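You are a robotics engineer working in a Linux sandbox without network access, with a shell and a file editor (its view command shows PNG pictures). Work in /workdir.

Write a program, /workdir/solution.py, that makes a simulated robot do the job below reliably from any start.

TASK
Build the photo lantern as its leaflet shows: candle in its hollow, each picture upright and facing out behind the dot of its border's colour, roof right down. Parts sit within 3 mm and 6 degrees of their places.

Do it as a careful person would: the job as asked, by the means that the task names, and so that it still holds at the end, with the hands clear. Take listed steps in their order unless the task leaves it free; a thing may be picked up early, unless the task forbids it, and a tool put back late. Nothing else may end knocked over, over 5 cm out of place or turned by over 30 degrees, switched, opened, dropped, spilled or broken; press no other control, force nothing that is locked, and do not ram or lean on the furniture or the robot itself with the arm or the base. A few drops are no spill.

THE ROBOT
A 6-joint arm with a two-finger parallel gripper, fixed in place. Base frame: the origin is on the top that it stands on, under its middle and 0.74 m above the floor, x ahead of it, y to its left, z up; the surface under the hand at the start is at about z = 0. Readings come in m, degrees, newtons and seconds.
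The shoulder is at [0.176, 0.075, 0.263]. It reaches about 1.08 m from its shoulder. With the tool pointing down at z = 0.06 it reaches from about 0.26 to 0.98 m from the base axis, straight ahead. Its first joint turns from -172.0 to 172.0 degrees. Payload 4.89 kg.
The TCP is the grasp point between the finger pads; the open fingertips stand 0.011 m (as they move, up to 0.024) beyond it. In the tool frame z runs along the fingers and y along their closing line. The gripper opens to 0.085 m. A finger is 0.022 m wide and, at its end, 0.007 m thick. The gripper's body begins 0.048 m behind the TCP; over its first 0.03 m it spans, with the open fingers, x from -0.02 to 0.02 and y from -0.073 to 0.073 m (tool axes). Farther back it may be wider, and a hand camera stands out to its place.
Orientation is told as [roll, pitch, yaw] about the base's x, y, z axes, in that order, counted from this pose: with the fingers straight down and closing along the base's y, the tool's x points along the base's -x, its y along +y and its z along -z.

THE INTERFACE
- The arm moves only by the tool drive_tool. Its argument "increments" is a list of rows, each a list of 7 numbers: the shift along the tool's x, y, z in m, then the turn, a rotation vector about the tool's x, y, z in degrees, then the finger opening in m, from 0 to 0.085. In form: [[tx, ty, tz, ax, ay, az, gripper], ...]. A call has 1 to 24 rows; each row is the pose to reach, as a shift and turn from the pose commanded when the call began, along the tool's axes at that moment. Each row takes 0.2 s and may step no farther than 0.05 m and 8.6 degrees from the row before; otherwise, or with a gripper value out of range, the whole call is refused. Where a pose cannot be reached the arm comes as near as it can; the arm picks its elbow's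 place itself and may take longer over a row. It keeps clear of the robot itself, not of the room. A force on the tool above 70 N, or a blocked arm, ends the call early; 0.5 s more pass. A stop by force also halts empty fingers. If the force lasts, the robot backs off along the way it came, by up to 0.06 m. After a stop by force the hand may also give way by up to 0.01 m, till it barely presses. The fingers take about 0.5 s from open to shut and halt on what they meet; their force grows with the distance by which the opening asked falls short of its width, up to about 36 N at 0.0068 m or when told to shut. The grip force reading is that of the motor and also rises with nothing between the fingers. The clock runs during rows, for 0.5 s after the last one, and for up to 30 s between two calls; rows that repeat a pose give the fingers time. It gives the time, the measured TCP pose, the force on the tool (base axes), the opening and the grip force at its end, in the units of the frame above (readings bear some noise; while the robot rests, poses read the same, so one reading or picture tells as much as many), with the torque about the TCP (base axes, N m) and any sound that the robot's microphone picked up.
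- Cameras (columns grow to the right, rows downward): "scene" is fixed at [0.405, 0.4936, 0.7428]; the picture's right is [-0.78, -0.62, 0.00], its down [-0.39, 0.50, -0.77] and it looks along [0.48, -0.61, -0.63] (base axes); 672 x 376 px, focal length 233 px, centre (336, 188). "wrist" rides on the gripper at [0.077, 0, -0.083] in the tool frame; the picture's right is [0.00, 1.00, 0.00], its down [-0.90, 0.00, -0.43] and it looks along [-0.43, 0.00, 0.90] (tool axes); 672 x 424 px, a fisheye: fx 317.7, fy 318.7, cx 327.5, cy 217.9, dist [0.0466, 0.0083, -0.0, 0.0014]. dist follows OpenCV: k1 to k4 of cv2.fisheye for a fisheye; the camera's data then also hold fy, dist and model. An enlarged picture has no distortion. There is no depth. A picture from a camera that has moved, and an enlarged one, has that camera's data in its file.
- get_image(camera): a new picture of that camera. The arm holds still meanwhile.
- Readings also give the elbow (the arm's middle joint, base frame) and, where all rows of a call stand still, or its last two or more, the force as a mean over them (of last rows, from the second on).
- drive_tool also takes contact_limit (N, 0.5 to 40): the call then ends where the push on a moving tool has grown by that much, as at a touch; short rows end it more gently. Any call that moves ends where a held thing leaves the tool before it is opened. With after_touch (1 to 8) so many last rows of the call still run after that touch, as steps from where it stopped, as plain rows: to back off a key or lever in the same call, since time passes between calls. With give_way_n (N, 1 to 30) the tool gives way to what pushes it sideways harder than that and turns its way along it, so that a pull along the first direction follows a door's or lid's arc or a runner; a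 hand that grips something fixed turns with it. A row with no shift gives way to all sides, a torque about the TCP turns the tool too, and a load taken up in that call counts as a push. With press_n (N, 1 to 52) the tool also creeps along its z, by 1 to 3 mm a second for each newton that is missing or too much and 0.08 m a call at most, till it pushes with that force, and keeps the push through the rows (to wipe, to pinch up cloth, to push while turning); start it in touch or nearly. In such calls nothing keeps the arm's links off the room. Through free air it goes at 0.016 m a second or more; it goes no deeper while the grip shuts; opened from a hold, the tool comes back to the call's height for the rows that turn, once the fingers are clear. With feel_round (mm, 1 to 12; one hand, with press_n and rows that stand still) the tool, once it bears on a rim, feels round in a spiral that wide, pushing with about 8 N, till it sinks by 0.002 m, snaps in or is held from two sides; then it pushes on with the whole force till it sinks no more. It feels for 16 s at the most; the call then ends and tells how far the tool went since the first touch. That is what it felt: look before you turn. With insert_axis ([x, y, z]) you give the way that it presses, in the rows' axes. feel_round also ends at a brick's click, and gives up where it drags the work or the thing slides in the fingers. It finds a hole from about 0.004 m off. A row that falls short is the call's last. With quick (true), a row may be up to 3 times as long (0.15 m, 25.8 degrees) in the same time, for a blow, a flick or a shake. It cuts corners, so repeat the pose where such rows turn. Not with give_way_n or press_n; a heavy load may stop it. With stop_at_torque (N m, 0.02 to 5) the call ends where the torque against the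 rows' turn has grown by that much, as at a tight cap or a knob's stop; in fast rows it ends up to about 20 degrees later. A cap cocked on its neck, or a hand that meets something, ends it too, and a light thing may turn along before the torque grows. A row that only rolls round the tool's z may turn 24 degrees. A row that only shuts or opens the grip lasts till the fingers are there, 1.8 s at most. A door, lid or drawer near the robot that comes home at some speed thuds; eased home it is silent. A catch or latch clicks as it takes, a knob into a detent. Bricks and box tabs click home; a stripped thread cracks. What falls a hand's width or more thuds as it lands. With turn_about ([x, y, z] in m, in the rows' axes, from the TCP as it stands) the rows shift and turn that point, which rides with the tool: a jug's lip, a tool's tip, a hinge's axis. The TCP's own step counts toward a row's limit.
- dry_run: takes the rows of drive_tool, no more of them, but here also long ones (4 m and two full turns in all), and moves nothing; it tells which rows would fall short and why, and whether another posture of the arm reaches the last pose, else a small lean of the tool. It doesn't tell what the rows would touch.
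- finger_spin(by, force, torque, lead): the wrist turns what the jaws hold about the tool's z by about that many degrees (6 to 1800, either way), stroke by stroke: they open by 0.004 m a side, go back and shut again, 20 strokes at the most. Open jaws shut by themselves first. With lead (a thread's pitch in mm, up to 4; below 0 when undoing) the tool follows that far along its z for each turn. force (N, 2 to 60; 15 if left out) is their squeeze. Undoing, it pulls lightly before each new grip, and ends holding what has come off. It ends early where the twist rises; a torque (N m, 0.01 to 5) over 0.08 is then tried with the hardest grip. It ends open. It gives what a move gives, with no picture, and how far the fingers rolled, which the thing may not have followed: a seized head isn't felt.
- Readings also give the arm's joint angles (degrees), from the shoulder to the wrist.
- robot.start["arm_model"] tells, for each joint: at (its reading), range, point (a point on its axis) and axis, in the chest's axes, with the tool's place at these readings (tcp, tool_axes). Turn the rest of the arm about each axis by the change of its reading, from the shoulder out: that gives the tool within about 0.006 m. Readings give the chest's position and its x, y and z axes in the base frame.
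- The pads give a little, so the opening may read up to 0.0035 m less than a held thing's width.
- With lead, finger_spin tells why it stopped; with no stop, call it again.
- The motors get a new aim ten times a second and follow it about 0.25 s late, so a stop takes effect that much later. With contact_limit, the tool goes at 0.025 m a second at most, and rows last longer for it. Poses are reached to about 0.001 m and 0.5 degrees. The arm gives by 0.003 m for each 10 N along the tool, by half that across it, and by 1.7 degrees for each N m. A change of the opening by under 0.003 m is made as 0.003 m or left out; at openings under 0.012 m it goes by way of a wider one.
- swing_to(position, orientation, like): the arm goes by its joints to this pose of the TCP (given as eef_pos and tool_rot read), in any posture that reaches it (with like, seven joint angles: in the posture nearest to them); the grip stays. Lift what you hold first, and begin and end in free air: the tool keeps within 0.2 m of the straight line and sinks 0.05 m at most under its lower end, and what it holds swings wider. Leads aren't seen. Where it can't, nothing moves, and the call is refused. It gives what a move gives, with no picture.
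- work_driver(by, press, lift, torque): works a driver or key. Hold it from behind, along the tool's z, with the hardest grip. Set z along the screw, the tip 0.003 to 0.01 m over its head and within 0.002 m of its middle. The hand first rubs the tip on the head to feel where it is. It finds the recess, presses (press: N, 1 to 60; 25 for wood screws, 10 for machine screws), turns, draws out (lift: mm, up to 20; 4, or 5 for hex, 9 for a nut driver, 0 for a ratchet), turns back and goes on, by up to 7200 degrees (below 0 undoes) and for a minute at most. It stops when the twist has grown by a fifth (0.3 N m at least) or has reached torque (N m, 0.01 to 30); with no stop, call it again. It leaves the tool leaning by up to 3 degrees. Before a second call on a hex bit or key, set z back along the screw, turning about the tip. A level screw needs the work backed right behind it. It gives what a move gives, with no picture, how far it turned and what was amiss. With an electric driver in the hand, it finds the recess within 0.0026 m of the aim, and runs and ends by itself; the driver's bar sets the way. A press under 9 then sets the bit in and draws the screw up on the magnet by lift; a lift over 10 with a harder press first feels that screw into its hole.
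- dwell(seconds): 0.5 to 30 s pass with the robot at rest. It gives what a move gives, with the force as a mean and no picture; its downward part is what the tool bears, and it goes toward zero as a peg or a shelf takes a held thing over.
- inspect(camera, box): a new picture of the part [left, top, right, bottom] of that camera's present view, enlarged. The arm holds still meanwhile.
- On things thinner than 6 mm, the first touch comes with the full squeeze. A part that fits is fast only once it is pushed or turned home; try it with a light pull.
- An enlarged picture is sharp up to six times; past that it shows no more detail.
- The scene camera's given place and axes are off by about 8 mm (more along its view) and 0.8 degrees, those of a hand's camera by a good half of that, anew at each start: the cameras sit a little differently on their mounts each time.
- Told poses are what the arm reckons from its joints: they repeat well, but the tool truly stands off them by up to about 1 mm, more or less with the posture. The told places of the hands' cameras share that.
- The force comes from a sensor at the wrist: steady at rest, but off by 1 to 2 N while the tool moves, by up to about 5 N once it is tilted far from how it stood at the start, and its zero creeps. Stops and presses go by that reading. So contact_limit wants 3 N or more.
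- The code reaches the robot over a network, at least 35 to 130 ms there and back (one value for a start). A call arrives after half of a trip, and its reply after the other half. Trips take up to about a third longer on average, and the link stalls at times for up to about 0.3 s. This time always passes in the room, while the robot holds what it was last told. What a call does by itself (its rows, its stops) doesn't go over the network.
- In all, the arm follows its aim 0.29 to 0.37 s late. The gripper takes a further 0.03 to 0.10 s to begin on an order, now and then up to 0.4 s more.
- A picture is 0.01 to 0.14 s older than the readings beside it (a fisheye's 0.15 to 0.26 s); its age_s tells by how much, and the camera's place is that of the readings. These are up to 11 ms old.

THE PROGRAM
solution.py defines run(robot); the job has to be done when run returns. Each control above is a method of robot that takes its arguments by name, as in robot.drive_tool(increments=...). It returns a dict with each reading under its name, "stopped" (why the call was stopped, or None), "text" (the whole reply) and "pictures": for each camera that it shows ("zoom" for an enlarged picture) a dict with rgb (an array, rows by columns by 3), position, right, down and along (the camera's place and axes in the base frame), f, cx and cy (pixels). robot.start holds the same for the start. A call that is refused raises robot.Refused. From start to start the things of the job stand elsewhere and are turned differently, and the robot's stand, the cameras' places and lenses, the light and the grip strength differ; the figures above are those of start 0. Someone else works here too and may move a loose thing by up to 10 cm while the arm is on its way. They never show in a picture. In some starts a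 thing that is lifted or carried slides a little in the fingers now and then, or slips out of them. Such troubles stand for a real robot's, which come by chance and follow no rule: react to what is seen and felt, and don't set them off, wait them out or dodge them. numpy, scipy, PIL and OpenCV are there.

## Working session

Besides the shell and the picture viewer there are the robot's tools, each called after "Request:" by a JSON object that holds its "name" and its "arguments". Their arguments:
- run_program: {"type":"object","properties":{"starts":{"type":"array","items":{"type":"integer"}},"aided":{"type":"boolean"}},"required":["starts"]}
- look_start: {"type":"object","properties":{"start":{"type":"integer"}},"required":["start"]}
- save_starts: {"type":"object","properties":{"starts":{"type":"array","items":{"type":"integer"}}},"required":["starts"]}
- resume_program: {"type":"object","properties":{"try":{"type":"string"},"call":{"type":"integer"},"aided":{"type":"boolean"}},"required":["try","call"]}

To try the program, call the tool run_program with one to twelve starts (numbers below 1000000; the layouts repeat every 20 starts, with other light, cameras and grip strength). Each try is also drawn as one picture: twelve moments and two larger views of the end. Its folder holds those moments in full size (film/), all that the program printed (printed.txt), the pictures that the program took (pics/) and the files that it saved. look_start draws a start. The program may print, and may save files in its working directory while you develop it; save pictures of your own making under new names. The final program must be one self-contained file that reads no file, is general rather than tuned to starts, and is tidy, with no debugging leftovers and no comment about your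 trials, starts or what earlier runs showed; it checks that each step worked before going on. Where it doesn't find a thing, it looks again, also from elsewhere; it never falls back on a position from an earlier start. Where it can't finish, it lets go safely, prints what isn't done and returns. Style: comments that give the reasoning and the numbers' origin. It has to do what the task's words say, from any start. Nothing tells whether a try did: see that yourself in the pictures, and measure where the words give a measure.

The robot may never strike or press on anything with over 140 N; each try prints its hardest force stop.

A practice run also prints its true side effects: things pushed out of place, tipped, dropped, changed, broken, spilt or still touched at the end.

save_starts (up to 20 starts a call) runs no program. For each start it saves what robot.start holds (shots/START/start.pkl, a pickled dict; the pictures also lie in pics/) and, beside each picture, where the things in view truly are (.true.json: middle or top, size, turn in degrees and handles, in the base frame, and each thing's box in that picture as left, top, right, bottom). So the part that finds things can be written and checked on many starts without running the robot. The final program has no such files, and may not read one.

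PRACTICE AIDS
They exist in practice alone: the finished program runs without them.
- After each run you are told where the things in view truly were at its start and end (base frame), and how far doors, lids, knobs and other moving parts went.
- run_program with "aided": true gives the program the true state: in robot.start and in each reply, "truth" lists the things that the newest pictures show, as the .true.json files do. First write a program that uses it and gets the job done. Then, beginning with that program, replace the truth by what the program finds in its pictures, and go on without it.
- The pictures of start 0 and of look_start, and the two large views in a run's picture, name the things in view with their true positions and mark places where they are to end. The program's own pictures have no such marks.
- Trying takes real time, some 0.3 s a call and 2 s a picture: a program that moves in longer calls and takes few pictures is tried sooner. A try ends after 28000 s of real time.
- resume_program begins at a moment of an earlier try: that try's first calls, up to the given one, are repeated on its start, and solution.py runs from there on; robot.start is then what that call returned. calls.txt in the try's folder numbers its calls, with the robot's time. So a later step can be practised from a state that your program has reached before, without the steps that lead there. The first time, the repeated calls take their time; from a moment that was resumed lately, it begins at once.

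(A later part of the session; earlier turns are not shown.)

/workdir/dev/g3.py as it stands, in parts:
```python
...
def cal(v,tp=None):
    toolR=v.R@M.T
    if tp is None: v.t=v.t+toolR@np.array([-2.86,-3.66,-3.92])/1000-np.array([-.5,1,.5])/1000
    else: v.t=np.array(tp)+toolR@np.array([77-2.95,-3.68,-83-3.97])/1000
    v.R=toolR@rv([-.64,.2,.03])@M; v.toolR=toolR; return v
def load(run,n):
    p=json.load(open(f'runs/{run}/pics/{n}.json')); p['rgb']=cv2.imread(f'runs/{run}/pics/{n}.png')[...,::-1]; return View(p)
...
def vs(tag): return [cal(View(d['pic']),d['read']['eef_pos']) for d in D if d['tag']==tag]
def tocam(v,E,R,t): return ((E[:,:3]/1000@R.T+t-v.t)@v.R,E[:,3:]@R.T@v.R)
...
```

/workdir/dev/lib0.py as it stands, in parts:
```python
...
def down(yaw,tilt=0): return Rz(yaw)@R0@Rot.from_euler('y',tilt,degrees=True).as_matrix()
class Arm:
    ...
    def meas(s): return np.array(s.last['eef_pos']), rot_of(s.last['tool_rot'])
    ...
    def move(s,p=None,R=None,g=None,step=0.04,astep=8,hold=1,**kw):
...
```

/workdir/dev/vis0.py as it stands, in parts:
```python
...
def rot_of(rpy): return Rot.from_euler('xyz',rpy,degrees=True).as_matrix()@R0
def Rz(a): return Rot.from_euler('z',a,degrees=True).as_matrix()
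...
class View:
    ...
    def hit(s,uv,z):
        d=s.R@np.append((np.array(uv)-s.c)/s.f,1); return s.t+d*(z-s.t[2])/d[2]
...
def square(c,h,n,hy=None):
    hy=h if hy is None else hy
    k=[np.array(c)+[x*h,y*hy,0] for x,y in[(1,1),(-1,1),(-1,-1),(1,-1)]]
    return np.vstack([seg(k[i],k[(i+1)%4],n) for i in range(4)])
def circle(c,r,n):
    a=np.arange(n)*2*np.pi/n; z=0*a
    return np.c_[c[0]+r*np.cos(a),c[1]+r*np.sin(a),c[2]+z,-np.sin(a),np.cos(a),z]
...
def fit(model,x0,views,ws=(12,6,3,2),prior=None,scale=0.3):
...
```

View /workdir/view/a.png

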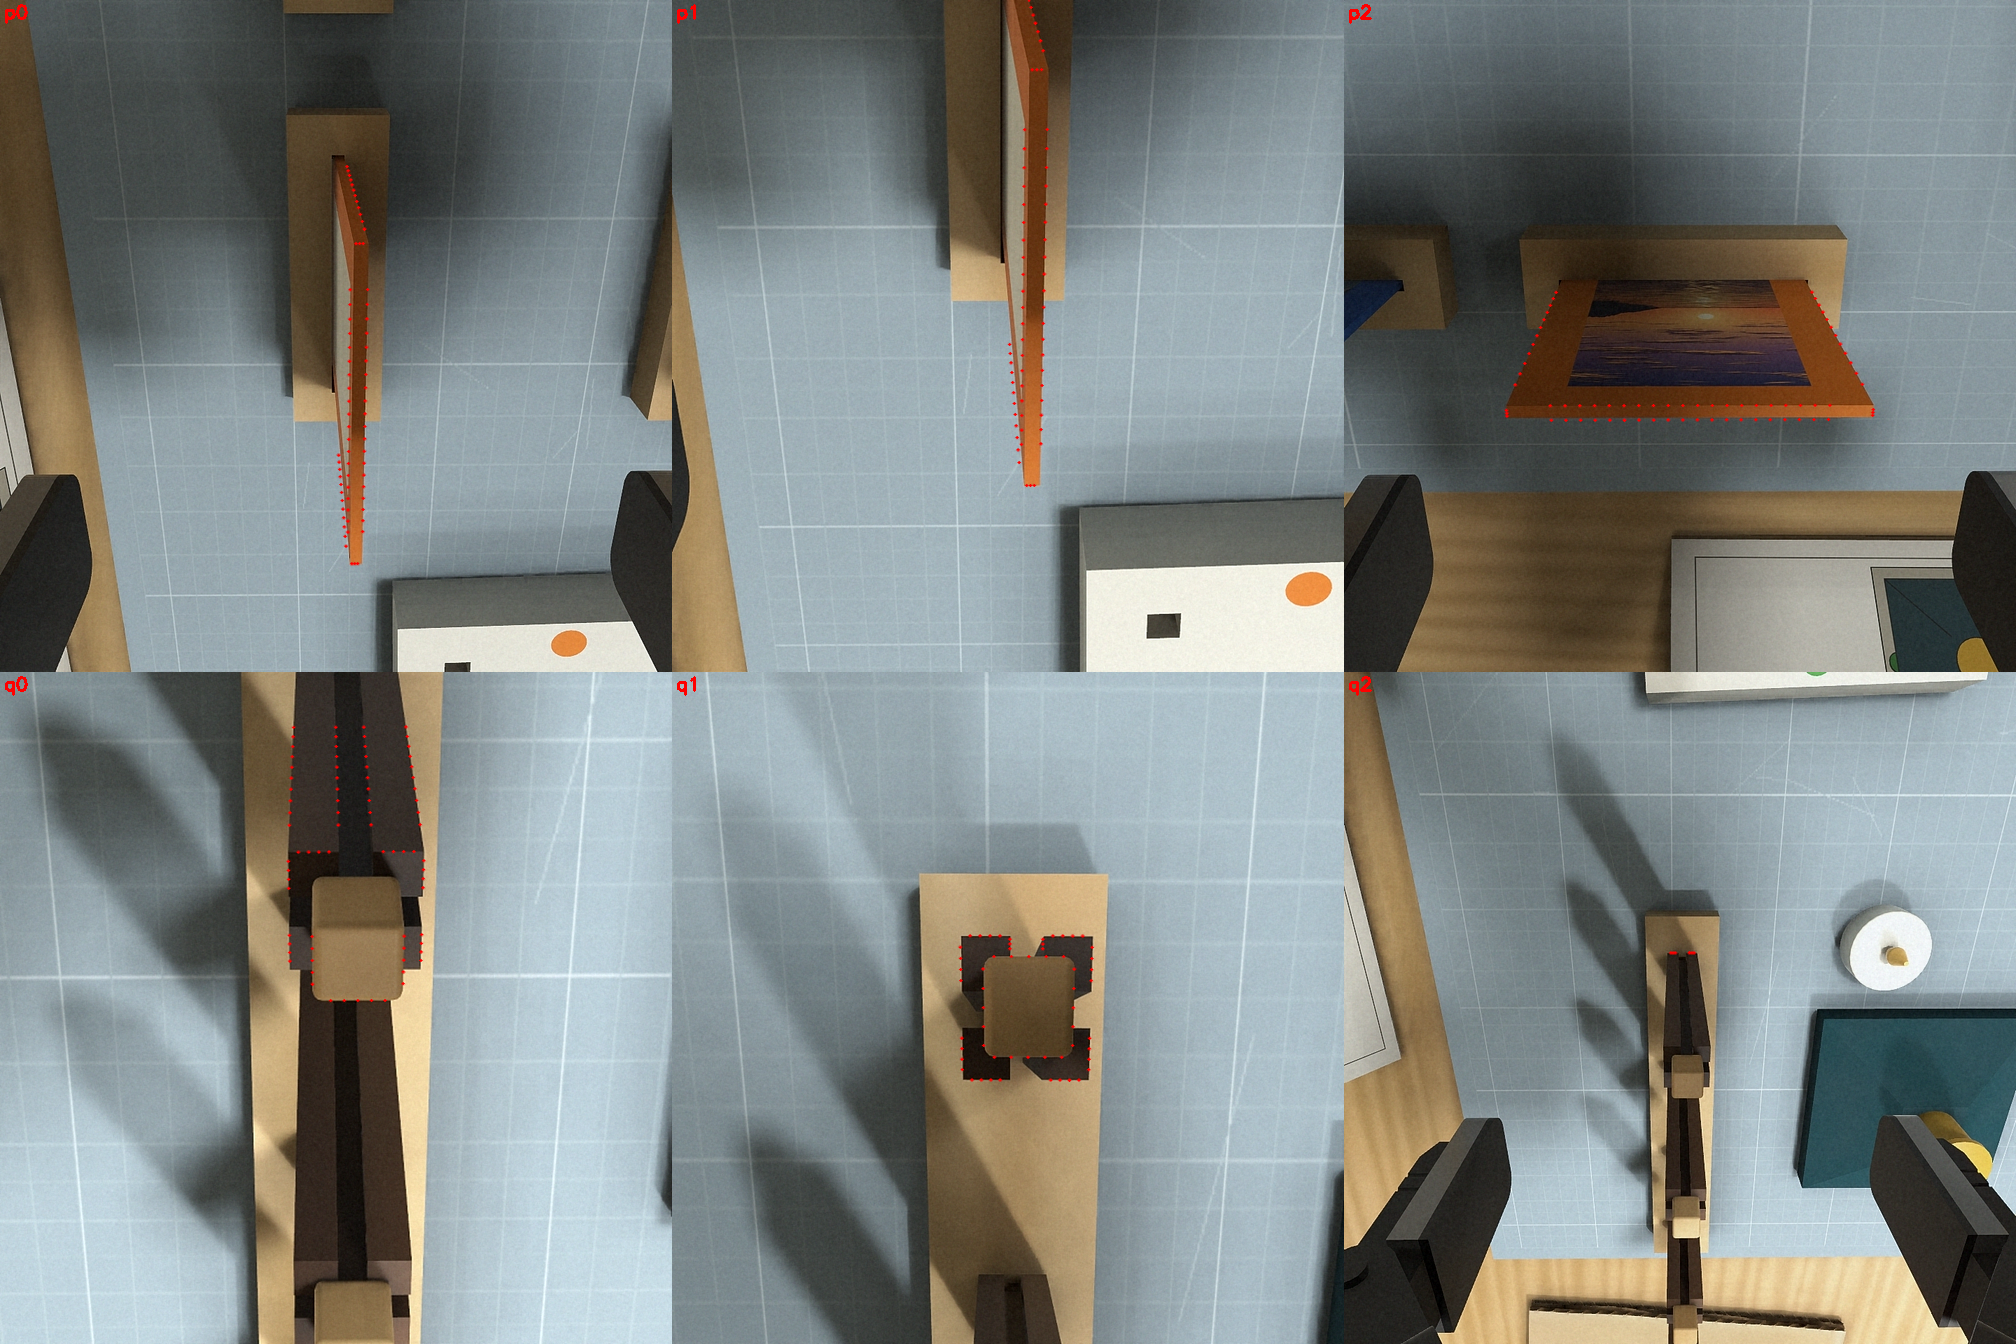

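```bash
cd /workdir; cat > dev/e3.py <<'E'
def run(robot):
    A=Arm(robot); A.log=lambda tag='':None
    A.move([0.48,-0.2,0.36]); A.move([0.48,0,0.2],down(47),hold=2)
    p0=A.p.copy()
    def show(t): print(t,'meas(tool mm)',np.round(down(47).T@(A.meas()[0]-p0)*1000,2),A.last['tool_rot'],'t',A.last['clock'],A.last['stopped'])
    show('start')
    for k in range(1,7):
        q=p0+down(47)@np.array([k*0.0003,0,0])
        A.last=robot.swing_to(position=list(q),orientation=[0,0,47+k*0.1]); show('swing %.1f'%(k*.3))
    print(A.last['text'])
    A.p=q; A.R=down(47.6)
    A.move(hold=2); show('still')
    A.move(A.p+[0,0,-.01],hold=2); show('down')
    A.move(A.p+[0,0,.01],hold=2); show('up')
    A.move(p0,down(47),hold=2); show('home')
    for k in range(1,7):
        A.move(p0+down(47)@np.array([k*0.0003,0,0]),contact_limit=10); show('cl %.1f'%(k*.3))
    A.move(p0,down(47),hold=2); show('home')
    for k in range(1,7):
        A.move(p0+down(47)@np.array([k*0.0003,0,0]),give_way_n=10); show('gw %.1f'%(k*.3))
    A.move(p0,down(47),hold=2); show('home')
    for k in range(1,7):
        A.move(p0+[0,0,.01],down(47),hold=0); A.move(p0+down(47)@np.array([k*0.0003,0,0]),hold=2); show('updown %.1f'%(k*.3))
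    A.move(p0,down(47),hold=2); show('home')
    for k in range(1,7):
        A.move(p0,down(57),hold=0); A.move(p0+down(47)@np.array([k*0.0003,0,0]),down(47),hold=2); show('rot %.1f'%(k*.3))
    A.move(p0,down(47),hold=2); show('home')
    for k in range(1,7):
        A.move(p0,down(47+k*.15),hold=2); show('yaw %.2f'%(k*.15))
    A.move(p0,down(47),hold=2); show('home')
    for k in range(1,7):
        A.move(p0,down(47,k*.15),hold=2); show('tilt %.2f'%(k*.15))
    A.move(p0,down(47),hold=2); show('home')
    for k in range(1,12):
        A.move(p0-[0,0,k*.005],hold=0); show('dn')
E
cat dev/lib0.py dev/e3.py > solution.py
```

```text
(no output)
```

Request:
{"name": "run_program", "arguments": {"starts": [0]}}

```text
start 0: the program ran to its end; ended at 87 s after 77 calls; force stops 0; side effects: none; picture: runs/007_start0/film.png
truly, at the start (base frame, m): plaster lantern base middle [0.48, 0.009, 0.022], turned 47.0 degrees; battery candle middle [0.56, 0.161, 0.027], turned -50.0 degrees; grooved post middle [0.749, 0.213, 0.073], turned -135.0 degrees; grooved post middle [0.711, 0.175, 0.073], turned -135.0 degrees; grooved post middle [0.672, 0.136, 0.073], turned -135.0 degrees; grooved post middle [0.634, 0.098, 0.073], turned -135.0 degrees; lake pane middle [0.323, -0.268, 0.058], turned -135.0 degrees; sunset pane middle [0.408, -0.183, 0.058], turned -135.0 degrees; daisy pane middle [0.326, -0.101, 0.058], turned -135.0 degrees; poppy pane middle [0.241, -0.186, 0.058], turned -135.0 degrees; lantern roof middle [0.603, 0.244, 0.043], turned -135.0 degrees; photo lantern leaflet middle [0.701, -0.186, 0.133], turned -136.0 degrees
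truly, at the end (base frame, m): plaster lantern base middle [0.48, 0.009, 0.022], turned 47.0 degrees; battery candle middle [0.56, 0.161, 0.027], turned -50.0 degrees; grooved post middle [0.749, 0.213, 0.073], turned -135.0 degrees; grooved post middle [0.711, 0.175, 0.073], turned -135.0 degrees; grooved post middle [0.672, 0.136, 0.073], turned -135.0 degrees; grooved post middle [0.634, 0.098, 0.073], turned -135.0 degrees; lake pane middle [0.323, -0.268, 0.058], turned -135.0 degrees; sunset pane middle [0.408, -0.183, 0.058], turned -135.0 degrees; daisy pane middle [0.326, -0.101, 0.058], turned -135.0 degrees; poppy pane middle [0.241, -0.186, 0.058], turned -135.0 degrees; lantern roof middle [0.603, 0.244, 0.043], turned -135.0 degrees; photo lantern project board middle [0.479, 0.007, 0.013], turned -135.0 degrees; photo lantern leaflet middle [0.701, -0.186, 0.133], turned -136.0 degrees
e
updown 1.5 meas(tool mm) [1.27 0.19 0.3 ] [0.0, -0.1, 46.8] t 40.4 None
updown 1.8 meas(tool mm) [2.04 0.42 0.  ] [0.0, -0.1, 46.8] t 42.5 None
home meas(tool mm) [-0.    0.14  0.1 ] [0.0, -0.1, 46.8] t 43.8 None
rot 0.3 meas(tool mm) [0.  0.  0.2] [0.0, -0.1, 46.9] t 46.2 None
rot 0.6 meas(tool mm) [ 0.85 -0.11  0.2 ] [0.0, -0.1, 47.0] t 48.8 None
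rot 0.9 meas(tool mm) [ 0.64 -0.05  0.3 ] [0.0, -0.1, 47.0] t 51.2 None
rot 1.2 meas(tool mm) [1.76 0.13 0.2 ] [-0.1, -0.1, 47.2] t 53.8 None
rot 1.5 meas(tool mm) [1.84 0.06 0.3 ] [-0.1, -0.2, 46.8] t 56.3 None
rot 1.8 meas(tool mm) [ 1.85 -0.22  0.5 ] [-0.1, -0.2, 47.2] t 58.8 None
home meas(tool mm) [ 0.99 -0.11  0.5 ] [-0.1, -0.2, 47.2] t 60.0 None
yaw 0.15 meas(tool mm) [ 0.99 -0.11  0.5 ] [-0.1, -0.2, 47.2] t 61.3 None
yaw 0.30 meas(tool mm) [ 0.99 -0.11  0.5 ] [-0.1, -0.2, 47.2] t 62.5 None
yaw 0.45 meas(tool mm) [ 0.99 -0.11  0.5 ] [-0.1, -0.2, 47.2] t 63.8 None
yaw 0.60 meas(tool mm) [-0.05 -0.5   0.4 ] [-0.1, -0.2, 47.7] t 65.0 None
yaw 0.75 meas(tool mm) [-0.05 -0.5   0.4 ] [-0.1, -0.2, 47.7] t 66.3 None
yaw 0.90 meas(tool mm) [-0.05 -0.5   0.4 ] [-0.1, -0.2, 47.7] t 67.5 None
home meas(tool mm) [-0.05 -0.5   0.4 ] [-0.1, -0.2, 47.2] t 68.8 None
tilt 0.15 meas(tool mm) [ 0.02 -0.57  0.4 ] [-0.1, -0.2, 47.2] t 70.0 None
tilt 0.30 meas(tool mm) [-0.13 -0.29 -0.6 ] [0.0, 0.3, 47.2] t 71.3 None
tilt 0.45 meas(tool mm) [-0.2  -0.36 -0.6 ] [0.0, 0.3, 47.2] t 72.5 None
tilt 0.60 meas(tool mm) [-0.2  -0.36 -0.6 ] [0.0, 0.3, 47.2] t 73.8 None
tilt 0.75 meas(tool mm) [ 0.64 -0.19 -0.6 ] [0.1, 0.8, 47.2] t 75.0 None
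tilt 0.90 meas(tool mm) [ 0.65 -0.33 -0.7 ] [0.1, 0.8, 47.2] t 76.3 None
home meas(tool mm) [-0.23  0.63 -0.5 ] [-0.1, -0.1, 47.2] t 77.5 None
dn meas(tool mm) [-0.01  0.42  5.  ] [-0.1, -0.1, 47.2] t 78.4 None
dn meas(tool mm) [-0.23  0.49 10.4 ] [-0.1, -0.1, 47.2] t 79.3 None
dn meas(tool mm) [-0.37  0.34 15.2 ] [-0.1, -0.1, 47.2] t 80.1 None
dn meas(tool mm) [ 0.34  0.37 20.  ] [-0.1, -0.1, 47.2] t 81.0 None
dn meas(tool mm) [-0.22  0.2  24.9 ] [-0.1, -0.1, 47.2] t 81.8 None
dn meas(tool mm) [-2.0e-02  5.7e-01  3.0e+01] [-0.1, -0.1, 47.2] t 82.7 None
dn meas(tool mm) [-0.15  0.28 35.2 ] [-0.1, -0.1, 47.2] t 83.5 None
dn meas(tool mm) [-0.15  0.28 39.5 ] [-0.1, -0.1, 47.2] t 84.4 None
dn meas(tool mm) [-0.43  0.13 44.8 ] [-0.1, -0.1, 47.2] t 85.2 None
dn meas(tool mm) [-0.2  -0.22 50.1 ] [0.0, -0.1, 47.2] t 86.1 None
dn meas(tool mm) [ 6.40e-01 -5.00e-02  5.49e+01] [-0.1, -0.1, 47.2] t 86.9 None
```

```bash
cd /workdir; cat $(ls -d runs/* | tail -1)/printed.txt
```

```text
start meas(tool mm) [-0.15  0.14  0.2 ] [0.0, -0.1, 46.9] t 4.5 None
swing 0.3 meas(tool mm) [-0.07  0.07  0.2 ] [0.0, -0.1, 46.8] t 5.4 None
swing 0.6 meas(tool mm) [0.84 0.31 0.2 ] [0.0, -0.1, 47.3] t 6.2 None
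swing 0.9 meas(tool mm) [0.84 0.31 0.2 ] [0.0, -0.1, 47.3] t 7.1 None
swing 1.2 meas(tool mm) [0.84 0.31 0.2 ] [0.0, -0.1, 47.3] t 7.9 None
swing 1.5 meas(tool mm) [0.84 0.31 0.2 ] [0.0, -0.1, 47.3] t 8.8 None
swing 1.8 meas(tool mm) [1.96 0.49 0.2 ] [0.0, -0.1, 47.3] t 9.6 None
clock: 9.6
eef_pos: [0.4783, -0.0011, 0.1998]
tool_rot: [0.0, -0.1, 47.3]
force: [-0.3, 0.1, 0.0]
wrist_torque: [-0.01, -0.03, 0.0]
grip_width: 0.0852
grasp_force: 0.1
joint angles: [-18.9, -1.2, 0.0, 130.1, 128.9, 89.9, -66.2]
elbow: [0.054, 0.0099, 0.688]
chest position: [-0.0, 0.0001, 0.2628]
chest axes: [[1.0, 0.0, 0.0], [0.0, 1.0, 0.0], [0.0, 0.0, 1.0]]
still meas(tool mm) [1.9  0.42 0.2 ] [0.0, -0.1, 47.3] t 10.9 None
down meas(tool mm) [1.82 0.63 9.8 ] [0.0, -0.1, 47.3] t 12.2 None
up meas(tool mm) [1.83 0.35 0.1 ] [0.0, -0.1, 47.3] t 13.5 None
home meas(tool mm) [-0.15  0.14  0.2 ] [0.0, -0.1, 46.8] t 14.7 None
cl 0.3 meas(tool mm) [-0.15  0.14  0.1 ] [0.0, -0.1, 46.8] t 15.8 None
cl 0.6 meas(tool mm) [0.56 0.16 0.1 ] [0.0, -0.1, 46.8] t 16.8 None
cl 0.9 meas(tool mm) [0.56 0.16 0.1 ] [0.0, -0.1, 46.8] t 17.9 None
cl 1.2 meas(tool mm) [0.56 0.16 0.1 ] [0.0, -0.1, 46.8] t 18.9 None
cl 1.5 meas(tool mm) [1.48 0.26 0.1 ] [0.0, -0.1, 46.8] t 20.0 None
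cl 1.8 meas(tool mm) [1.48 0.26 0.1 ] [0.0, -0.1, 46.8] t 21.0 None
home meas(tool mm) [-0.29  0.27  0.1 ] [0.0, -0.1, 46.8] t 22.3 None
gw 0.3 meas(tool mm) [-0.22  0.2   0.1 ] [0.0, -0.1, 46.8] t 23.3 None
gw 0.6 meas(tool mm) [0.91 0.39 0.  ] [0.0, -0.1, 46.8] t 24.4 None
gw 0.9 meas(tool mm) [0.91 0.39 0.  ] [0.0, -0.1, 46.8] t 25.4 None
gw 1.2 meas(tool mm) [0.91 0.39 0.  ] [0.0, -0.1, 46.8] t 26.5 None
gw 1.5 meas(tool mm) [1.61 0.41 0.2 ] [0.0, -0.1, 46.8] t 27.6 None
gw 1.8 meas(tool mm) [1.61 0.41 0.2 ] [0.0, -0.1, 46.8] t 28.6 None
home meas(tool mm) [-0.43  0.13  0.  ] [0.0, -0.1, 46.8] t 29.8 None
updown 0.3 meas(tool mm) [ 0.   0.  -0.1] [0.0, -0.1, 46.8] t 31.9 None
updown 0.6 meas(tool mm) [0.13 0.29 0.  ] [0.0, -0.1, 46.8] t 34.0 None
updown 0.9 meas(tool mm) [1.19 0.25 0.2 ] [0.0, -0.1, 46.8] t 36.2 None
updown 1.2 meas(tool mm) [ 1.34  0.26 -0.5 ] [0.0, -0.1, 46.8] t 38.3 None
updown 1.5 meas(tool mm) [1.27 0.19 0.3 ] [0.0, -0.1, 46.8] t 40.4 None
updown 1.8 meas(tool mm) [2.04 0.42 0.  ] [0.0, -0.1, 46.8] t 42.5 None
home meas(tool mm) [-0.    0.14  0.1 ] [0.0, -0.1, 46.8] t 43.8 None
rot 0.3 meas(tool mm) [0.  0.  0.2] [0.0, -0.1, 46.9] t 46.2 None
rot 0.6 meas(tool mm) [ 0.85 -0.11  0.2 ] [0.0, -0.1, 47.0] t 48.8 None
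rot 0.9 meas(tool mm) [ 0.64 -0.05  0.3 ] [0.0, -0.1, 47.0] t 51.2 None
rot 1.2 meas(tool mm) [1.76 0.13 0.2 ] [-0.1, -0.1, 47.2] t 53.8 None
rot 1.5 meas(tool mm) [1.84 0.06 0.3 ] [-0.1, -0.2, 46.8] t 56.3 None
rot 1.8 meas(tool mm) [ 1.85 -0.22  0.5 ] [-0.1, -0.2, 47.2] t 58.8 None
home meas(tool mm) [ 0.99 -0.11  0.5 ] [-0.1, -0.2, 47.2] t 60.0 None
yaw 0.15 meas(tool mm) [ 0.99 -0.11  0.5 ] [-0.1, -0.2, 47.2] t 61.3 None
yaw 0.30 meas(tool mm) [ 0.99 -0.11  0.5 ] [-0.1, -0.2, 47.2] t 62.5 None
yaw 0.45 meas(tool mm) [ 0.99 -0.11  0.5 ] [-0.1, -0.2, 47.2] t 63.8 None
yaw 0.60 meas(tool mm) [-0.05 -0.5   0.4 ] [-0.1, -0.2, 47.7] t 65.0 None
yaw 0.75 meas(tool mm) [-0.05 -0.5   0.4 ] [-0.1, -0.2, 47.7] t 66.3 None
yaw 0.90 meas(tool mm) [-0.05 -0.5   0.4 ] [-0.1, -0.2, 47.7] t 67.5 None
home meas(tool mm) [-0.05 -0.5   0.4 ] [-0.1, -0.2, 47.2] t 68.8 None
tilt 0.15 meas(tool mm) [ 0.02 -0.57  0.4 ] [-0.1, -0.2, 47.2] t 70.0 None
tilt 0.30 meas(tool mm) [-0.13 -0.29 -0.6 ] [0.0, 0.3, 47.2] t 71.3 None
tilt 0.45 meas(tool mm) [-0.2  -0.36 -0.6 ] [0.0, 0.3, 47.2] t 72.5 None
tilt 0.60 meas(tool mm) [-0.2  -0.36 -0.6 ] [0.0, 0.3, 47.2] t 73.8 None
tilt 0.75 meas(tool mm) [ 0.64 -0.19 -0.6 ] [0.1, 0.8, 47.2] t 75.0 None
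tilt 0.90 meas(tool mm) [ 0.65 -0.33 -0.7 ] [0.1, 0.8, 47.2] t 76.3 None
home meas(tool mm) [-0.23  0.63 -0.5 ] [-0.1, -0.1, 47.2] t 77.5 None
dn meas(tool mm) [-0.01  0.42  5.  ] [-0.1, -0.1, 47.2] t 78.4 None
dn meas(tool mm) [-0.23  0.49 10.4 ] [-0.1, -0.1, 47.2] t 79.3 None
dn meas(tool mm) [-0.37  0.34 15.2 ] [-0.1, -0.1, 47.2] t 80.1 None
dn meas(tool mm) [ 0.34  0.37 20.  ] [-0.1, -0.1, 47.2] t 81.0 None
dn meas(tool mm) [-0.22  0.2  24.9 ] [-0.1, -0.1, 47.2] t 81.8 None
dn meas(tool mm) [-2.0e-02  5.7e-01  3.0e+01] [-0.1, -0.1, 47.2] t 82.7 None
dn meas(tool mm) [-0.15  0.28 35.2 ] [-0.1, -0.1, 47.2] t 83.5 None
dn meas(tool mm) [-0.15  0.28 39.5 ] [-0.1, -0.1, 47.2] t 84.4 None
dn meas(tool mm) [-0.43  0.13 44.8 ] [-0.1, -0.1, 47.2] t 85.2 None
dn meas(tool mm) [-0.2  -0.22 50.1 ] [0.0, -0.1, 47.2] t 86.1 None
dn meas(tool mm) [ 6.40e-01 -5.00e-02  5.49e+01] [-0.1, -0.1, 47.2] t 86.9 None
```

```bash
cd /workdir; cat > dev/g4.py <<'E'
exec(open('dev/vis0.py').read())
for i in range(0,20,2):
    s=pickle.load(open(f'shots/{i}/start.pkl','rb')); v=View(s['pictures']['wrist']); R=rot_of(s['tool_rot'])
    im=s['pictures']['wrist']['rgb']
    print(i,np.round(R.T@(v.t-s['eef_pos'])*1000,1),np.round(Rot.from_matrix(R.T@v.R).as_euler('zyx',degrees=True),2),v.f,v.c,v.k,im.shape,s['pictures']['scene']['rgb'].shape,s['arm_model']['point'][0],s['arm_model']['range'][6])
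exec(open('dev/g3.py').read().split("if __name__")[0])
V=vs('candle')
def model(x):
    t=np.array([.56,.161,.009])+np.r_[x[:2],0]/1000
    b=circle([0,0,0],19,60); b=b[(b[:,:2]@Rz(45)[:2,0])<-8]
    return [tocam(V[0],np.vstack([circle([0,0,x[2]],19,40),b]),np.eye(3),t)]
x,r,_=fit(model,[0,0,17],V,ws=(20,12,6,3,2)); print('candle',np.round(x,2),np.sqrt(np.median(r**2)))
V=vs('roof')
def model(x):
    t=np.array([.603,.244,.009])+np.r_[x[:2],0]/1000
    return [tocam(V[0],np.vstack([square([0,0,x[3]],54,20),circle([0,0,x[4]],x[5],30)]),Rz(45+x[2]),t)]
x,r,_=fit(model,[0,0,0,14,66,16],V[:1],ws=(8,6,3,2)); print('roof',np.round(x,2),np.sqrt(np.median(r**2)))
v=V[1]; d=[d for d in D if d['tag']=='roof'][1]
V=vs('roofunder')
for tag in ['hollow']:
    v=vs(tag)[0]; print('hollow floor',[np.round(v.hit([360,414],z)*1000,1) for z in(.031,.029,.027)],np.round(v.hit([360,448],.035)*1000,1))
# roof underside by homography
pts=np.float32([[1287,68],[1768,106],[1714,506],[1283,459]])-[1001,0]
H=cv2.getPerspectiveTransform(np.float32(pts),np.float32([[-54,-54],[54,-54],[54,54],[-54,54]]))
q=np.float32([[1324,103],[1369,107],[1366,147],[1323,143],[1676,133],[1723,137],[1718,178],[1673,174]])-np.float32([1001,0])
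print(cv2.perspectiveTransform(q[None],H)[0].round(1))
# finger tips
v=cal(load('004_start0','028_zoom'),[0.6333,0.098,0.1537])
for uv in[(176,556),(249,556),(279,556),(483,555),(588,555)]:
    d=v.toolR.T@v.R@np.append((np.array(uv)-v.c)/v.f,1); o=v.toolR.T@(v.t-[0.6333,0.098,0.1537]); print(np.round((o+d*(0.011-o[0])/d[0])*1000,1))
E
python3 dev/g4.py
```

```text
0 [ 77.7   0.8 -83.3] [ 90.04 -25.49  -0.03] [317.7 318.7] [327.5 217.9] [ 0.0466  0.0083 -0.      0.0014] (424, 672, 3) (376, 672, 3) [0.06, 0.0, 0.0] [-175.0, 175.0]
2 [ 76.2  -0.6 -83.6] [ 90.07 -25.57   0.11] [317.7 318.7] [327.5 217.9] [ 0.0466  0.0083 -0.      0.0014] (424, 672, 3) (376, 672, 3) [0.06, 0.0, 0.0] [-175.0, 175.0]
4 [ 77.7  -0.9 -83.6] [ 90.09 -25.45   0.02] [317.7 318.7] [327.5 217.9] [ 0.0466  0.0083 -0.      0.0014] (424, 672, 3) (376, 672, 3) [0.06, 0.0, 0.0] [-175.0, 175.0]
6 [ 77.3   0.8 -83.7] [ 90.05 -25.5   -0.07] [317.7 318.7] [327.5 217.9] [ 0.0466  0.0083 -0.      0.0014] (424, 672, 3) (376, 672, 3) [0.06, 0.0, 0.0] [-175.0, 175.0]
8 [ 76.2  -1.  -83.8] [ 90.04 -25.44  -0.  ] [317.7 318.7] [327.5 217.9] [ 0.0466  0.0083 -0.      0.0014] (424, 672, 3) (376, 672, 3) [0.06, 0.0, 0.0] [-175.0, 175.0]
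10 [ 77.2   1.4 -83.9] [ 89.97 -25.5   -0.01] [317.7 318.7] [327.5 217.9] [ 0.0466  0.0083 -0.      0.0014] (424, 672, 3) (376, 672, 3) [0.06, 0.0, 0.0] [-175.0, 175.0]
12 [ 77.4   0.9 -83.5] [ 90.03 -25.44  -0.  ] [317.7 318.7] [327.5 217.9] [ 0.0466  0.0083 -0.      0.0014] (424, 672, 3) (376, 672, 3) [0.06, 0.0, 0.0] [-175.0, 175.0]
14 [ 76.1  -0.4 -83.6] [ 89.97 -25.44   0.16] [317.7 318.7] [327.5 217.9] [ 0.0466  0.0083 -0.      0.0014] (424, 672, 3) (376, 672, 3) [0.06, 0.0, 0.0] [-175.0, 175.0]
16 [ 75.9   0.3 -82.8] [ 90.06 -25.47   0.01] [317.7 318.7] [327.5 217.9] [ 0.0466  0.0083 -0.      0.0014] (424, 672, 3) (376, 672, 3) [0.06, 0.0, 0.0] [-175.0, 175.0]
18 [ 75.4   0.  -83.8] [ 90.09 -25.51   0.03] [317.7 318.7] [327.5 217.9] [ 0.0466  0.0083 -0.      0.0014] (424, 672, 3) (376, 672, 3) [0.06, 0.0, 0.0] [-175.0, 175.0]
candle [ 0.4   0.42 15.85] 0.350414462519998
roof [-0.33 -1.75 -0.1  16.04 67.19 15.85] 0.18891580690156795
hollow floor [array([492.4,  22.4,  31. ]), array([493.4,  23.5,  29. ]), array([494.3,  24.7,  27. ])] [493.4  23.4  35. ]
[[-45.3 -46. ]
 [-34.8 -45.9]
 [-35.2 -35.7]
 [-45.3 -35.8]
 [ 34.8 -45.7]
 [ 45.2 -45.6]
 [ 45.2 -35.4]
 [ 35.1 -35.4]]
[ 11.  -13.   20.9]
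[11.  -8.4 20.9]
[11.  -6.5 20.8]
[11.   6.4 20.8]
[11.  13.  20.7]
```

```bash
mkdir -p /workdir/src; cd /workdir; cat > src/10_geom.py <<'E'
import itertools

import cv2
import numpy as np
from scipy.optimize import least_squares
from scipy.spatial.transform import Rotation

MM = 0.001


# ---------------------------------------------------------------------------------------------
# Poses are 4 x 4 matrices in metres; turns are rotation vectors in degrees.
# ---------------------------------------------------------------------------------------------

def shift(x=0.0, y=0.0, z=0.0):
    T = np.eye(4)
    T[:3, 3] = x, y, z
    return T


def turn(x=0.0, y=0.0, z=0.0):
    T = np.eye(4)
    T[:3, :3] = Rotation.from_rotvec([x, y, z], degrees=True).as_matrix()
    return T


def from_steps(steps):
    """Pose (or stack of poses) from six numbers each: a shift in mm and a turn in degrees."""
    steps = np.asarray(steps, float)
    T = np.zeros(steps.shape[:-1] + (4, 4))
    T[..., :3, :3] = Rotation.from_rotvec(steps[..., 3:], degrees=True).as_matrix()
    T[..., :3, 3] = steps[..., :3] * MM
    T[..., 3, 3] = 1
    return T


def to_steps(T):
    return np.r_[T[:3, 3] / MM, Rotation.from_matrix(T[:3, :3]).as_rotvec(degrees=True)]


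def between(A, B):
    """Pose B in the axes of pose A."""
    return np.linalg.inv(A) @ B


def carry(T, points):
    return np.asarray(points, float) @ T[:3, :3].T + T[:3, 3]


def heading(T):
    """Direction of a pose's x axis, seen from above, in degrees."""
    return np.degrees(np.arctan2(T[1, 0], T[0, 0]))


def lean(T):
    """Angle between a pose's z axis and the vertical, in degrees."""
    return np.degrees(np.arccos(np.clip(T[2, 2], -1, 1)))


def upright(T):
    return shift(*T[:3, 3]) @ turn(z=heading(T))


def at_height(T, z):
    return shift(z=z - T[2, 3]) @ T


def wrap(angle, period=360.0):
    return (angle + period / 2) % period - period / 2


def norm(v, axis=None):
    return np.linalg.norm(v, axis=axis)


DOWN = turn(y=180)      # the tool's axes when its told orientation is [0, 0, 0]


def hand_down(x, y, z, yaw):
    return shift(x, y, z) @ turn(z=yaw) @ DOWN


E
cat > src/20_shapes.py <<'E'
# ---------------------------------------------------------------------------------------------
# The kit, as measured in enlarged pictures (mm in the shapes, m in the constants).
# ---------------------------------------------------------------------------------------------

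class Shape:
    """A part as the cameras see it: points on its edges, and convex solids that hide things."""

    def __init__(self):
        self.points, self.tangents = np.zeros((0, 3)), np.zeros((0, 3))
        self.solids = []

    def _add(self, points, tangents):
        self.points = np.vstack([self.points, points * MM])
        self.tangents = np.vstack([self.tangents, tangents])

    def line(self, a, b, count):
        a, b = np.array(a, float), np.array(b, float)
        along = (np.arange(count)[:, None] + 0.75) / (count + 0.5)      # keeps off the corners
        self._add(a + (b - a) * along, np.tile((b - a) / norm(b - a), (count, 1)))

    def square(self, x, y, z, half, count):
        corners = [(x + i * half, y + j * half, z) for i, j in CORNERS]
        for a, b in zip(corners, corners[1:] + corners[:1]):
            self.line(a, b, count)

    def circle(self, x, y, z, radius, count):
        a = np.arange(count) * 2 * np.pi / count
        c, s, zero = np.cos(a), np.sin(a), np.zeros(count)
        self._add(np.c_[x + radius * c, y + radius * s, z + zero], np.c_[-s, c, zero])

    def box(self, low, high, counts=(0, 0, 0)):
        """A solid box, with so many points on each of its edges along x, y and z."""
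        low, high = np.minimum(low, high).astype(float), np.maximum(low, high).astype(float)
        self.solids.append((np.vstack([np.eye(3), -np.eye(3)]), np.r_[high, -low] * MM))
        for axis, count in enumerate(counts):
            for a in itertools.product(*zip(low, high)):
                if count and a[axis] == low[axis]:
                    self.line(a, np.where(np.arange(3) == axis, high, a), count)

    def cylinder(self, radius, bottom, top):
        a = np.arange(16) * np.pi / 8
        normals = np.vstack([np.c_[np.cos(a), np.sin(a), 0 * a], [[0, 0, 1], [0, 0, -1]]])
        self.solids.append((normals, np.r_[np.full(16, radius * 0.98), top, -bottom] * MM))

    def hides(self, pose, eye, points, margin):
        """Which points lie behind this shape, grown by the margin, as seen from the eye."""
        local = np.linalg.inv(pose)
        eye = carry(local, eye)
        rays = carry(local, points) - eye
        hidden = np.zeros(len(points), bool)
        for normals, offsets in self.solids:
            speed = rays @ normals.T + 1e-12
            reach = (offsets + margin - normals @ eye) / speed
            enter = np.where(speed < 0, reach, 0).max(1)
            leave = np.where(speed > 0, reach, 1).min(1)
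            hidden |= enter < np.minimum(leave, 1)
        return hidden


CORNERS = [(1, 1), (-1, 1), (-1, -1), (1, -1)]
MAT_Z = 0.009           # top of the work mat
BASE_HEIGHT = 0.026
PITCH = 0.040           # the posts' holes, from the base's middle along both axes
DOT_PLACE, DOT_RADIUS = 0.0525, 0.0065
HOLLOW_DEPTH = 0.006
POST_BODY, TENON = 0.100, 0.011
PANE_HEIGHT = 0.098
CANDLE_BODY = 0.016
ROOF_HEIGHT = 0.067


def base_shape():
    """Origin in the middle of the top face."""
    s = Shape()
    s.box((-62, -62, -26), (62, 62, 0))
    s.square(0, 0, 0, 62, 24)
    s.circle(0, 0, 0, 19.5, 24)
    for i, j in CORNERS:
        s.square(40 * i, 40 * j, 0, 4.76, 4)
        s.circle(26.25 * (i + j), 26.25 * (j - i), 0, 6.45, 12)
    return s


def post_shape():
    """Origin in the lower shoulder: four bars with 3.5 mm grooves between, 9 mm tenons."""
    s = Shape()
    for i, j in CORNERS:
        s.box((1.75 * i, 1.75 * j, 0), (7 * i, 7 * j, 100), (3, 3, 0))
        for x, y in (7, 7), (7, 1.75), (1.75, 7):
            s.line((x * i, y * j, 0), (x * i, y * j, 100), 16)
    s.box((-3.5, -3.5, 0), (3.5, 3.5, 100))
    for bottom, top in (-11, 0), (100, 111):
        s.box((-4.2, -4.2, bottom), (4.2, 4.2, top))
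    for z in -10.4, 110.4:          # the tenons' edges are rounded by about 1 mm
        s.square(0, 0, z, 4.4, 3)
    return s


def pane_shape():
    """Origin in the middle of the lower edge; the picture faces +y."""
    s = Shape()
    s.box((-36, -1.5, 0), (36, 1.5, 98), (16, 3, 20))
    return s


def candle_shape():
    s = Shape()
    s.cylinder(19, 0, 16)
    s.cylinder(4, 16, 35)
    s.circle(0, 0, 0, 19, 40)
    s.circle(0, 0, 16, 19, 40)
    return s


def roof_shape():
    """Origin in the middle of the underside: a slab, a low pyramid and a knob with a lip."""
    s = Shape()
    s.box((-54, -54, 0), (54, 54, 14), (24, 24, 4))
    s.cylinder(14, 14, 63)
    s.cylinder(16, 63, 67)
    s.circle(0, 0, 67, 15.9, 32)
    return s


def fingertip(opening):
    """How far the fingertips stand beyond the TCP: 11 mm when open, 24 mm when shut."""
    return 0.024 - 0.013 * (opening / 0.085) ** 2.3


def gripper_shape(opening):
    """What of the gripper can hide things from the wrist camera, in the tool's axes."""
    s = Shape()
    gap, tip = opening / 2 / MM, fingertip(opening) / MM
    for side in 1, -1:
        s.box((-11, side * gap, tip - 40), (11, side * (gap + 8), tip))
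        s.box((-14, side * (gap + 5), tip - 45), (14, side * (gap + 20), tip - 18))
        s.box((-20, side * (gap + 1), -90), (20, side * 75, tip - 42))
    s.box((-38, -45, -130), (38, 45, -66))
    return s


BASE, POST, PANE, CANDLE, ROOF = base_shape(), post_shape(), pane_shape(), candle_shape(), roof_shape()


E
cat > src/30_view.py <<'E'
# ---------------------------------------------------------------------------------------------
# Pictures, and fitting a shape's edges to them.
# ---------------------------------------------------------------------------------------------

class View:
    """A picture with its camera's pose, and the (shape, pose) pairs that may block the view."""

    def __init__(self, picture, pose, blockers=(), tool=None):
        self.rgb = picture["rgb"].astype(np.float32)
        self.pose, self.eye, self.tool = pose, pose[:3, 3], tool
        self.blockers = list(blockers)
        self.focal = np.array([picture["f"], picture.get("fy", picture["f"])], float)
        self.centre = np.array([picture["cx"], picture["cy"]], float)
        self.dist = picture["dist"] if picture.get("model") == "fisheye" else None
        self.size = np.array(self.rgb.shape[1::-1])

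    def project(self, points):
        v = (np.asarray(points) - self.eye) @ self.pose[:3, :3]
        if self.dist is None:
            return self.centre + self.focal * v[..., :2] / np.maximum(v[..., 2:], 1e-4)
        r = np.hypot(v[..., 0], v[..., 1]) + 1e-12
        angle = np.arctan2(r, v[..., 2])
        bent = angle * np.polyval([*self.dist[::-1], 1], angle ** 2)
        return self.centre + self.focal * v[..., :2] * (bent / r)[..., None]

    def scale(self, points):
        """Pixels for each metre across the view at these points."""
        v = (np.asarray(points) - self.eye) @ self.pose[:3, :3]
        return self.focal[0] / (np.maximum(v[..., 2], 1e-4) if self.dist is None else norm(v, -1))

    def shows(self, points, others=(), margin=1.0 * MM):
        uv = self.project(points)
        seen = ((uv > 4) & (uv < self.size - 5)).all(-1)
        for shape, pose in self.blockers + list(others):
            seen &= ~shape.hides(pose, self.eye, points, margin)
        return seen

    def outline(self, shape, pose, others=()):
        """The shape's edge points that can be seen: their numbers, pixels and unit normals."""
        points = carry(pose, shape.points)
        uv = self.project(points)
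        along = self.project(points + 1e-4 * shape.tangents @ pose[:3, :3].T) - uv
        length = norm(along, 1) + 1e-12
        seen = self.shows(points, others) & ~shape.hides(pose, self.eye, points, -0.03 * MM)
        seen &= length > 0.15e-4 * self.scale(points)       # not edges that point at the camera
        return np.flatnonzero(seen), uv[seen], (along[:, ::-1] * [1, -1] / length[:, None])[seen]


def sample(image, uv):
    """Bilinear look-up at pixel positions of any array shape."""
    flat = uv.reshape(-1, 2).astype(np.float32)
    rows = -(-len(flat) // 4096)            # remap wants a grid with sides under 32767
    grid = np.resize(flat, (rows, min(len(flat), 4096), 2))
    got = cv2.remap(image, grid, None, cv2.INTER_LINEAR, borderMode=cv2.BORDER_REPLICATE)
    return got.reshape(-1, *image.shape[2:])[:len(flat)].reshape(uv.shape[:-1] + image.shape[2:])


EDGE_CONTRAST = 9.0     # colour step over two pixels (of 255) that stands clear of the grain


def nearest_edges(view, uv, normals, reach):
    """Offset in pixels along each normal to the best colour step, and whether there is one."""
    steps = np.arange(-np.ceil(reach) - 2, np.ceil(reach) + 2.1, 0.5)
    tangents = normals[:, ::-1] * [1, -1]
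    line = uv[:, None] + normals[:, None] * steps[:, None]
    profile = np.mean([sample(view.rgb, line + k * tangents[:, None]) for k in (-2, -1, 0, 1, 2)], 0)
    change, steps = norm(profile[:, 4:] - profile[:, :-4], 2), steps[2:-2]
    left, middle, right = change[:, :-4], change[:, 2:-2], change[:, 4:]
    peak = (middle >= change[:, 1:-3]) & (middle >= change[:, 3:-1]) & (middle > EDGE_CONTRAST)
    merit = peak * np.sqrt(middle) * np.exp(-0.5 * (steps[2:-2] / reach) ** 2)
    pick = np.arange(len(uv)), merit.argmax(1)
    bend = np.minimum(left[pick] - 2 * middle[pick] + right[pick], -1e-6)
    return steps[2:-2][pick[1]] + np.clip(0.5 * (left[pick] - right[pick]) / bend, -0.5, 0.5), peak[pick]


def fit(views, shape, guess, spread, others=(), reach=1.5 * MM):
    """Moves the guess till the shape's edges lie on the pictures' edges.

    spread: how far the guess may be off, in mm and degrees along and about its own axes.
    Returns the pose and the share of the visible edge points that have an edge within a pixel.
    """
    spread = np.maximum(spread, 1e-3)
    x = np.zeros(6)
    share = 0.0
    for stage in 1, 0.6, 0.35, 0.2, 0.1, 0.1:
        pose = guess @ from_steps(x)
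        found, close, total = [], 0, 0
        for view in views:
            index, uv, normals = view.outline(shape, pose, others)
            if len(index):
                pixels = max(1.5, stage * reach * view.scale(pose[:3, 3]))
                offset, ok = nearest_edges(view, uv, normals, pixels)
                goal = (uv * normals).sum(1) + offset
                found.append((view, shape.points[index[ok]], normals[ok], goal[ok], pixels / 4))
                close, total = close + (ok & (abs(offset) < 1)).sum(), total + len(index)
        if sum(len(f[1]) for f in found) < 12:
            return guess, 0.0
        share = close / total

        def misses(x):
            T = guess @ from_steps(x)
            return np.concatenate([((v.project(carry(T, p)) * n).sum(1) - g) / s
                                   for v, p, n, g, s in found])

        for _ in range(4):      # Gauss-Newton with Cauchy weights, held by the guess's spread
            r = misses(x)
            J = np.array([misses(x + 1e-3 * e) - r for e in np.eye(6)]).T / 1e-3
            JW = J.T / (1 + r ** 2) / 4         # neighbouring points share much of their error
            x = x - np.linalg.solve(JW @ J + np.diag(spread ** -2.0), JW @ r + x / spread ** 2)
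    return guess @ from_steps(x), share


E
cat > dev/x_exp.py <<'E'
import pickle
np.set_printoptions(suppress=True,linewidth=170,precision=2)
CAM=np.eye(4); CAM[:3,:3]=np.array([[0,1,0],[-.90259,0,-.43051],[-.43051,0,.90259]]).T; CAM[:3,3]=[.077,0,-.0835]
def picpose(p):
    T=np.eye(4); u,_,v=np.linalg.svd(np.array([p['right'],p['down'],p['along']]).T); T[:3,:3]=u@v; T[:3,3]=p['position']; return T
class X:
    def __init__(s,robot):
        s.r=robot; s.last=robot.start; s.cmd=s.tool(); s.g=.085; s.n=0
        s.mount=shift(*np.array([77-2.95,-3.68,-83-3.97])*MM)@turn(-.64,.2,.03)@shift(*-CAM[:3,3])@CAM
    def tool(s):
        T=shift(*s.last['eef_pos']); T[:3,:3]=Rotation.from_euler('xyz',s.last['tool_rot'],degrees=True).as_matrix(); return T@DOWN
    def say(s,t,ref=None):
        l=s.last; ref=s.cmd if ref is None else ref
        print(t,'t%.0f'%l['clock'],to_steps(between(ref,s.tool())),'F',l['force'],'T',l['wrist_torque'],'g',l['grip_width'],l['stopped'] or '',[x for x in l['text'].split('\n') if x.split(':')[0] not in l or 'sound' in x][:3])
    def move(s,T=None,g=None,step=.04,hold=2,**kw):
        T=s.cmd if T is None else T
        if g is not None: s.g=g
        while True:
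            d=to_steps(between(s.cmd,T)); n=int(max(1,np.ceil(norm(d[:3])*MM/step-1e-6),np.ceil(norm(d[3:])/8)))
            m=min(n,24-hold); rows=[[*(d[:3]*MM*k/n),*(d[3:]*k/n),s.g] for k in range(1,m+1)]
            if m==n: rows+=[rows[-1]]*hold
            s.last=s.r.drive_tool(increments=[[float(x) for x in r] for r in rows],**kw)
            if s.last['stopped'] or 'press_n' in kw: s.cmd=s.tool(); return
            s.cmd=s.cmd@from_steps(d*m/n)
            if m==n: return
    def look(s,P,half):
        v=View(s.r.start['pictures']['wrist'],s.tool()@s.mount); u=v.project(P); h=max(28,half*v.scale(P))
        box=np.clip(np.r_[u-h,u+h],0,[672,424,672,424])
        p=s.r.inspect(camera='wrist',box=[int(b) for b in box])['pictures']['zoom']
        T=picpose(p)@np.linalg.inv(CAM); T[:3,3]=s.last['eef_pos']
        return View(p,T@s.mount,[(gripper_shape(s.last['grip_width']),T)],T)
    def draw(s,v,items,tag):
        im=cv2.resize(v.rgb[...,::-1].astype(np.uint8),None,fx=1.5,fy=1.5,interpolation=cv2.INTER_CUBIC)
        for sh,T,oth in items:
            for u in v.outline(sh,T,oth)[1]: cv2.circle(im,tuple(np.int32(((u+.5)*1.5-.5)*16)),18,(0,0,255),-1,cv2.LINE_AA,4)
        s.n+=1; cv2.imwrite('o%02d_%s.png'%(s.n,tag),im)
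def thing(robot,name):
    return [t for t in robot.start['truth'] if name in t['name']]
def run(robot):
    A=X(robot)
    b=thing(robot,'lantern base')[0]; B=shift(*b['centre'][:2],.035)@turn(z=47)
    A.move(hand_down(.48,-.2,.36,0)); A.move(hand_down(.48,0,.3,47))
    placed=[]
    for k,(i,j) in enumerate(CORNERS):
        p=thing(robot,'post')[3-k]['centre']; P=shift(p[0],p[1],.023)@turn(z=45)
        A.move(at_height(A.cmd,.29)); A.move(hand_down(p[0],p[1],.29,45)); A.move(hand_down(p[0],p[1],.175,45),g=.04)
        v=A.look(carry(P,[0,0,.07]),.04); P,q=fit([v],POST,P,[2,2,.7,.1,.1,2]); A.draw(v,[(POST,P,[])],'post'); print('post',to_steps(P),q)
        A.move(P@shift(z=.1)@DOWN,step=.02); A.move(g=0,hold=3); A.say('grip'); G=between(A.tool(),P)
        A.move(shift(z=.02)@A.cmd,step=.005); A.move(at_height(A.cmd,.29))
        S=B@shift(i*PITCH,j*PITCH,0)
        A.move(at_height(S@np.linalg.inv(G),.29)); A.move(shift(z=TENON+.004)@S@np.linalg.inv(G))
        v=A.look(carry(S,[0,0,.03]),.075); H=v.tool@G
        B,qb=fit([v],BASE,B,[2,2,1,.05,.05,1],placed+[(POST,H)]); S=B@shift(i*PITCH,j*PITCH,0)
        v2=A.look(carry(S,[0,0,.05]),.035)
        H,qh=fit([v,v2],POST,H,[.7,.5,1,.4,.4,.4]); A.draw(v,[(BASE,B,placed+[(POST,H)]),(POST,H,[])],'hover');A.draw(v2,[(POST,H,[])],'hand')
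        print('base',to_steps(B),qb,'inhand change',to_steps(between(G,between(v.tool,H))),qh); G=between(v.tool,H)
        off=[(0,0),(.8,0),(0,1.4),(2.5,1)][k]
        goal=S@shift(off[0]*MM,off[1]*MM,0)
        A.move(shift(z=TENON+.002)@goal@np.linalg.inv(G)); print('tip vs hole',to_steps(between(S,A.tool()@G)))
        ref=S@np.linalg.inv(G)
        A.move(A.cmd@shift(z=.016),step=.002,hold=0,contact_limit=5); A.say('down',ref)
        A.move(); A.say('still',ref)
        if to_steps(between(S,A.tool()@G))[2]>3:
            A.move(hold=3,press_n=8,feel_round=4); A.say('feel',ref)
            A.move(); A.say('still',ref)
        A.move(g=.035,hold=3); A.say('open',ref)
        A.move(A.cmd@shift(z=-.06),step=.02); A.say('up',ref)
        v=A.look(carry(B,[0,0,.05]),.09); B,qb=fit([v],BASE,B,[2,2,1,.05,.05,1],placed+[(POST,S)],reach=3*MM); S=B@shift(i*PITCH,j*PITCH,0)
        S2,q=fit([v],POST,S,[.3,.3,1,1,1,2],placed); print('after: base',to_steps(B),qb,'post',to_steps(between(S,S2)),q); placed.append((POST,S2))
    A.draw(v,[(BASE,B,placed)]+[(POST,T,[]) for _,T in placed],'end')
    A.move(at_height(A.cmd,.29))
    print('STATE',to_steps(B).tolist(),to_steps(A.cmd).tolist())
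E
cat src/[123]*.py dev/x_exp.py > solution.py
```

```text
(no output)
```

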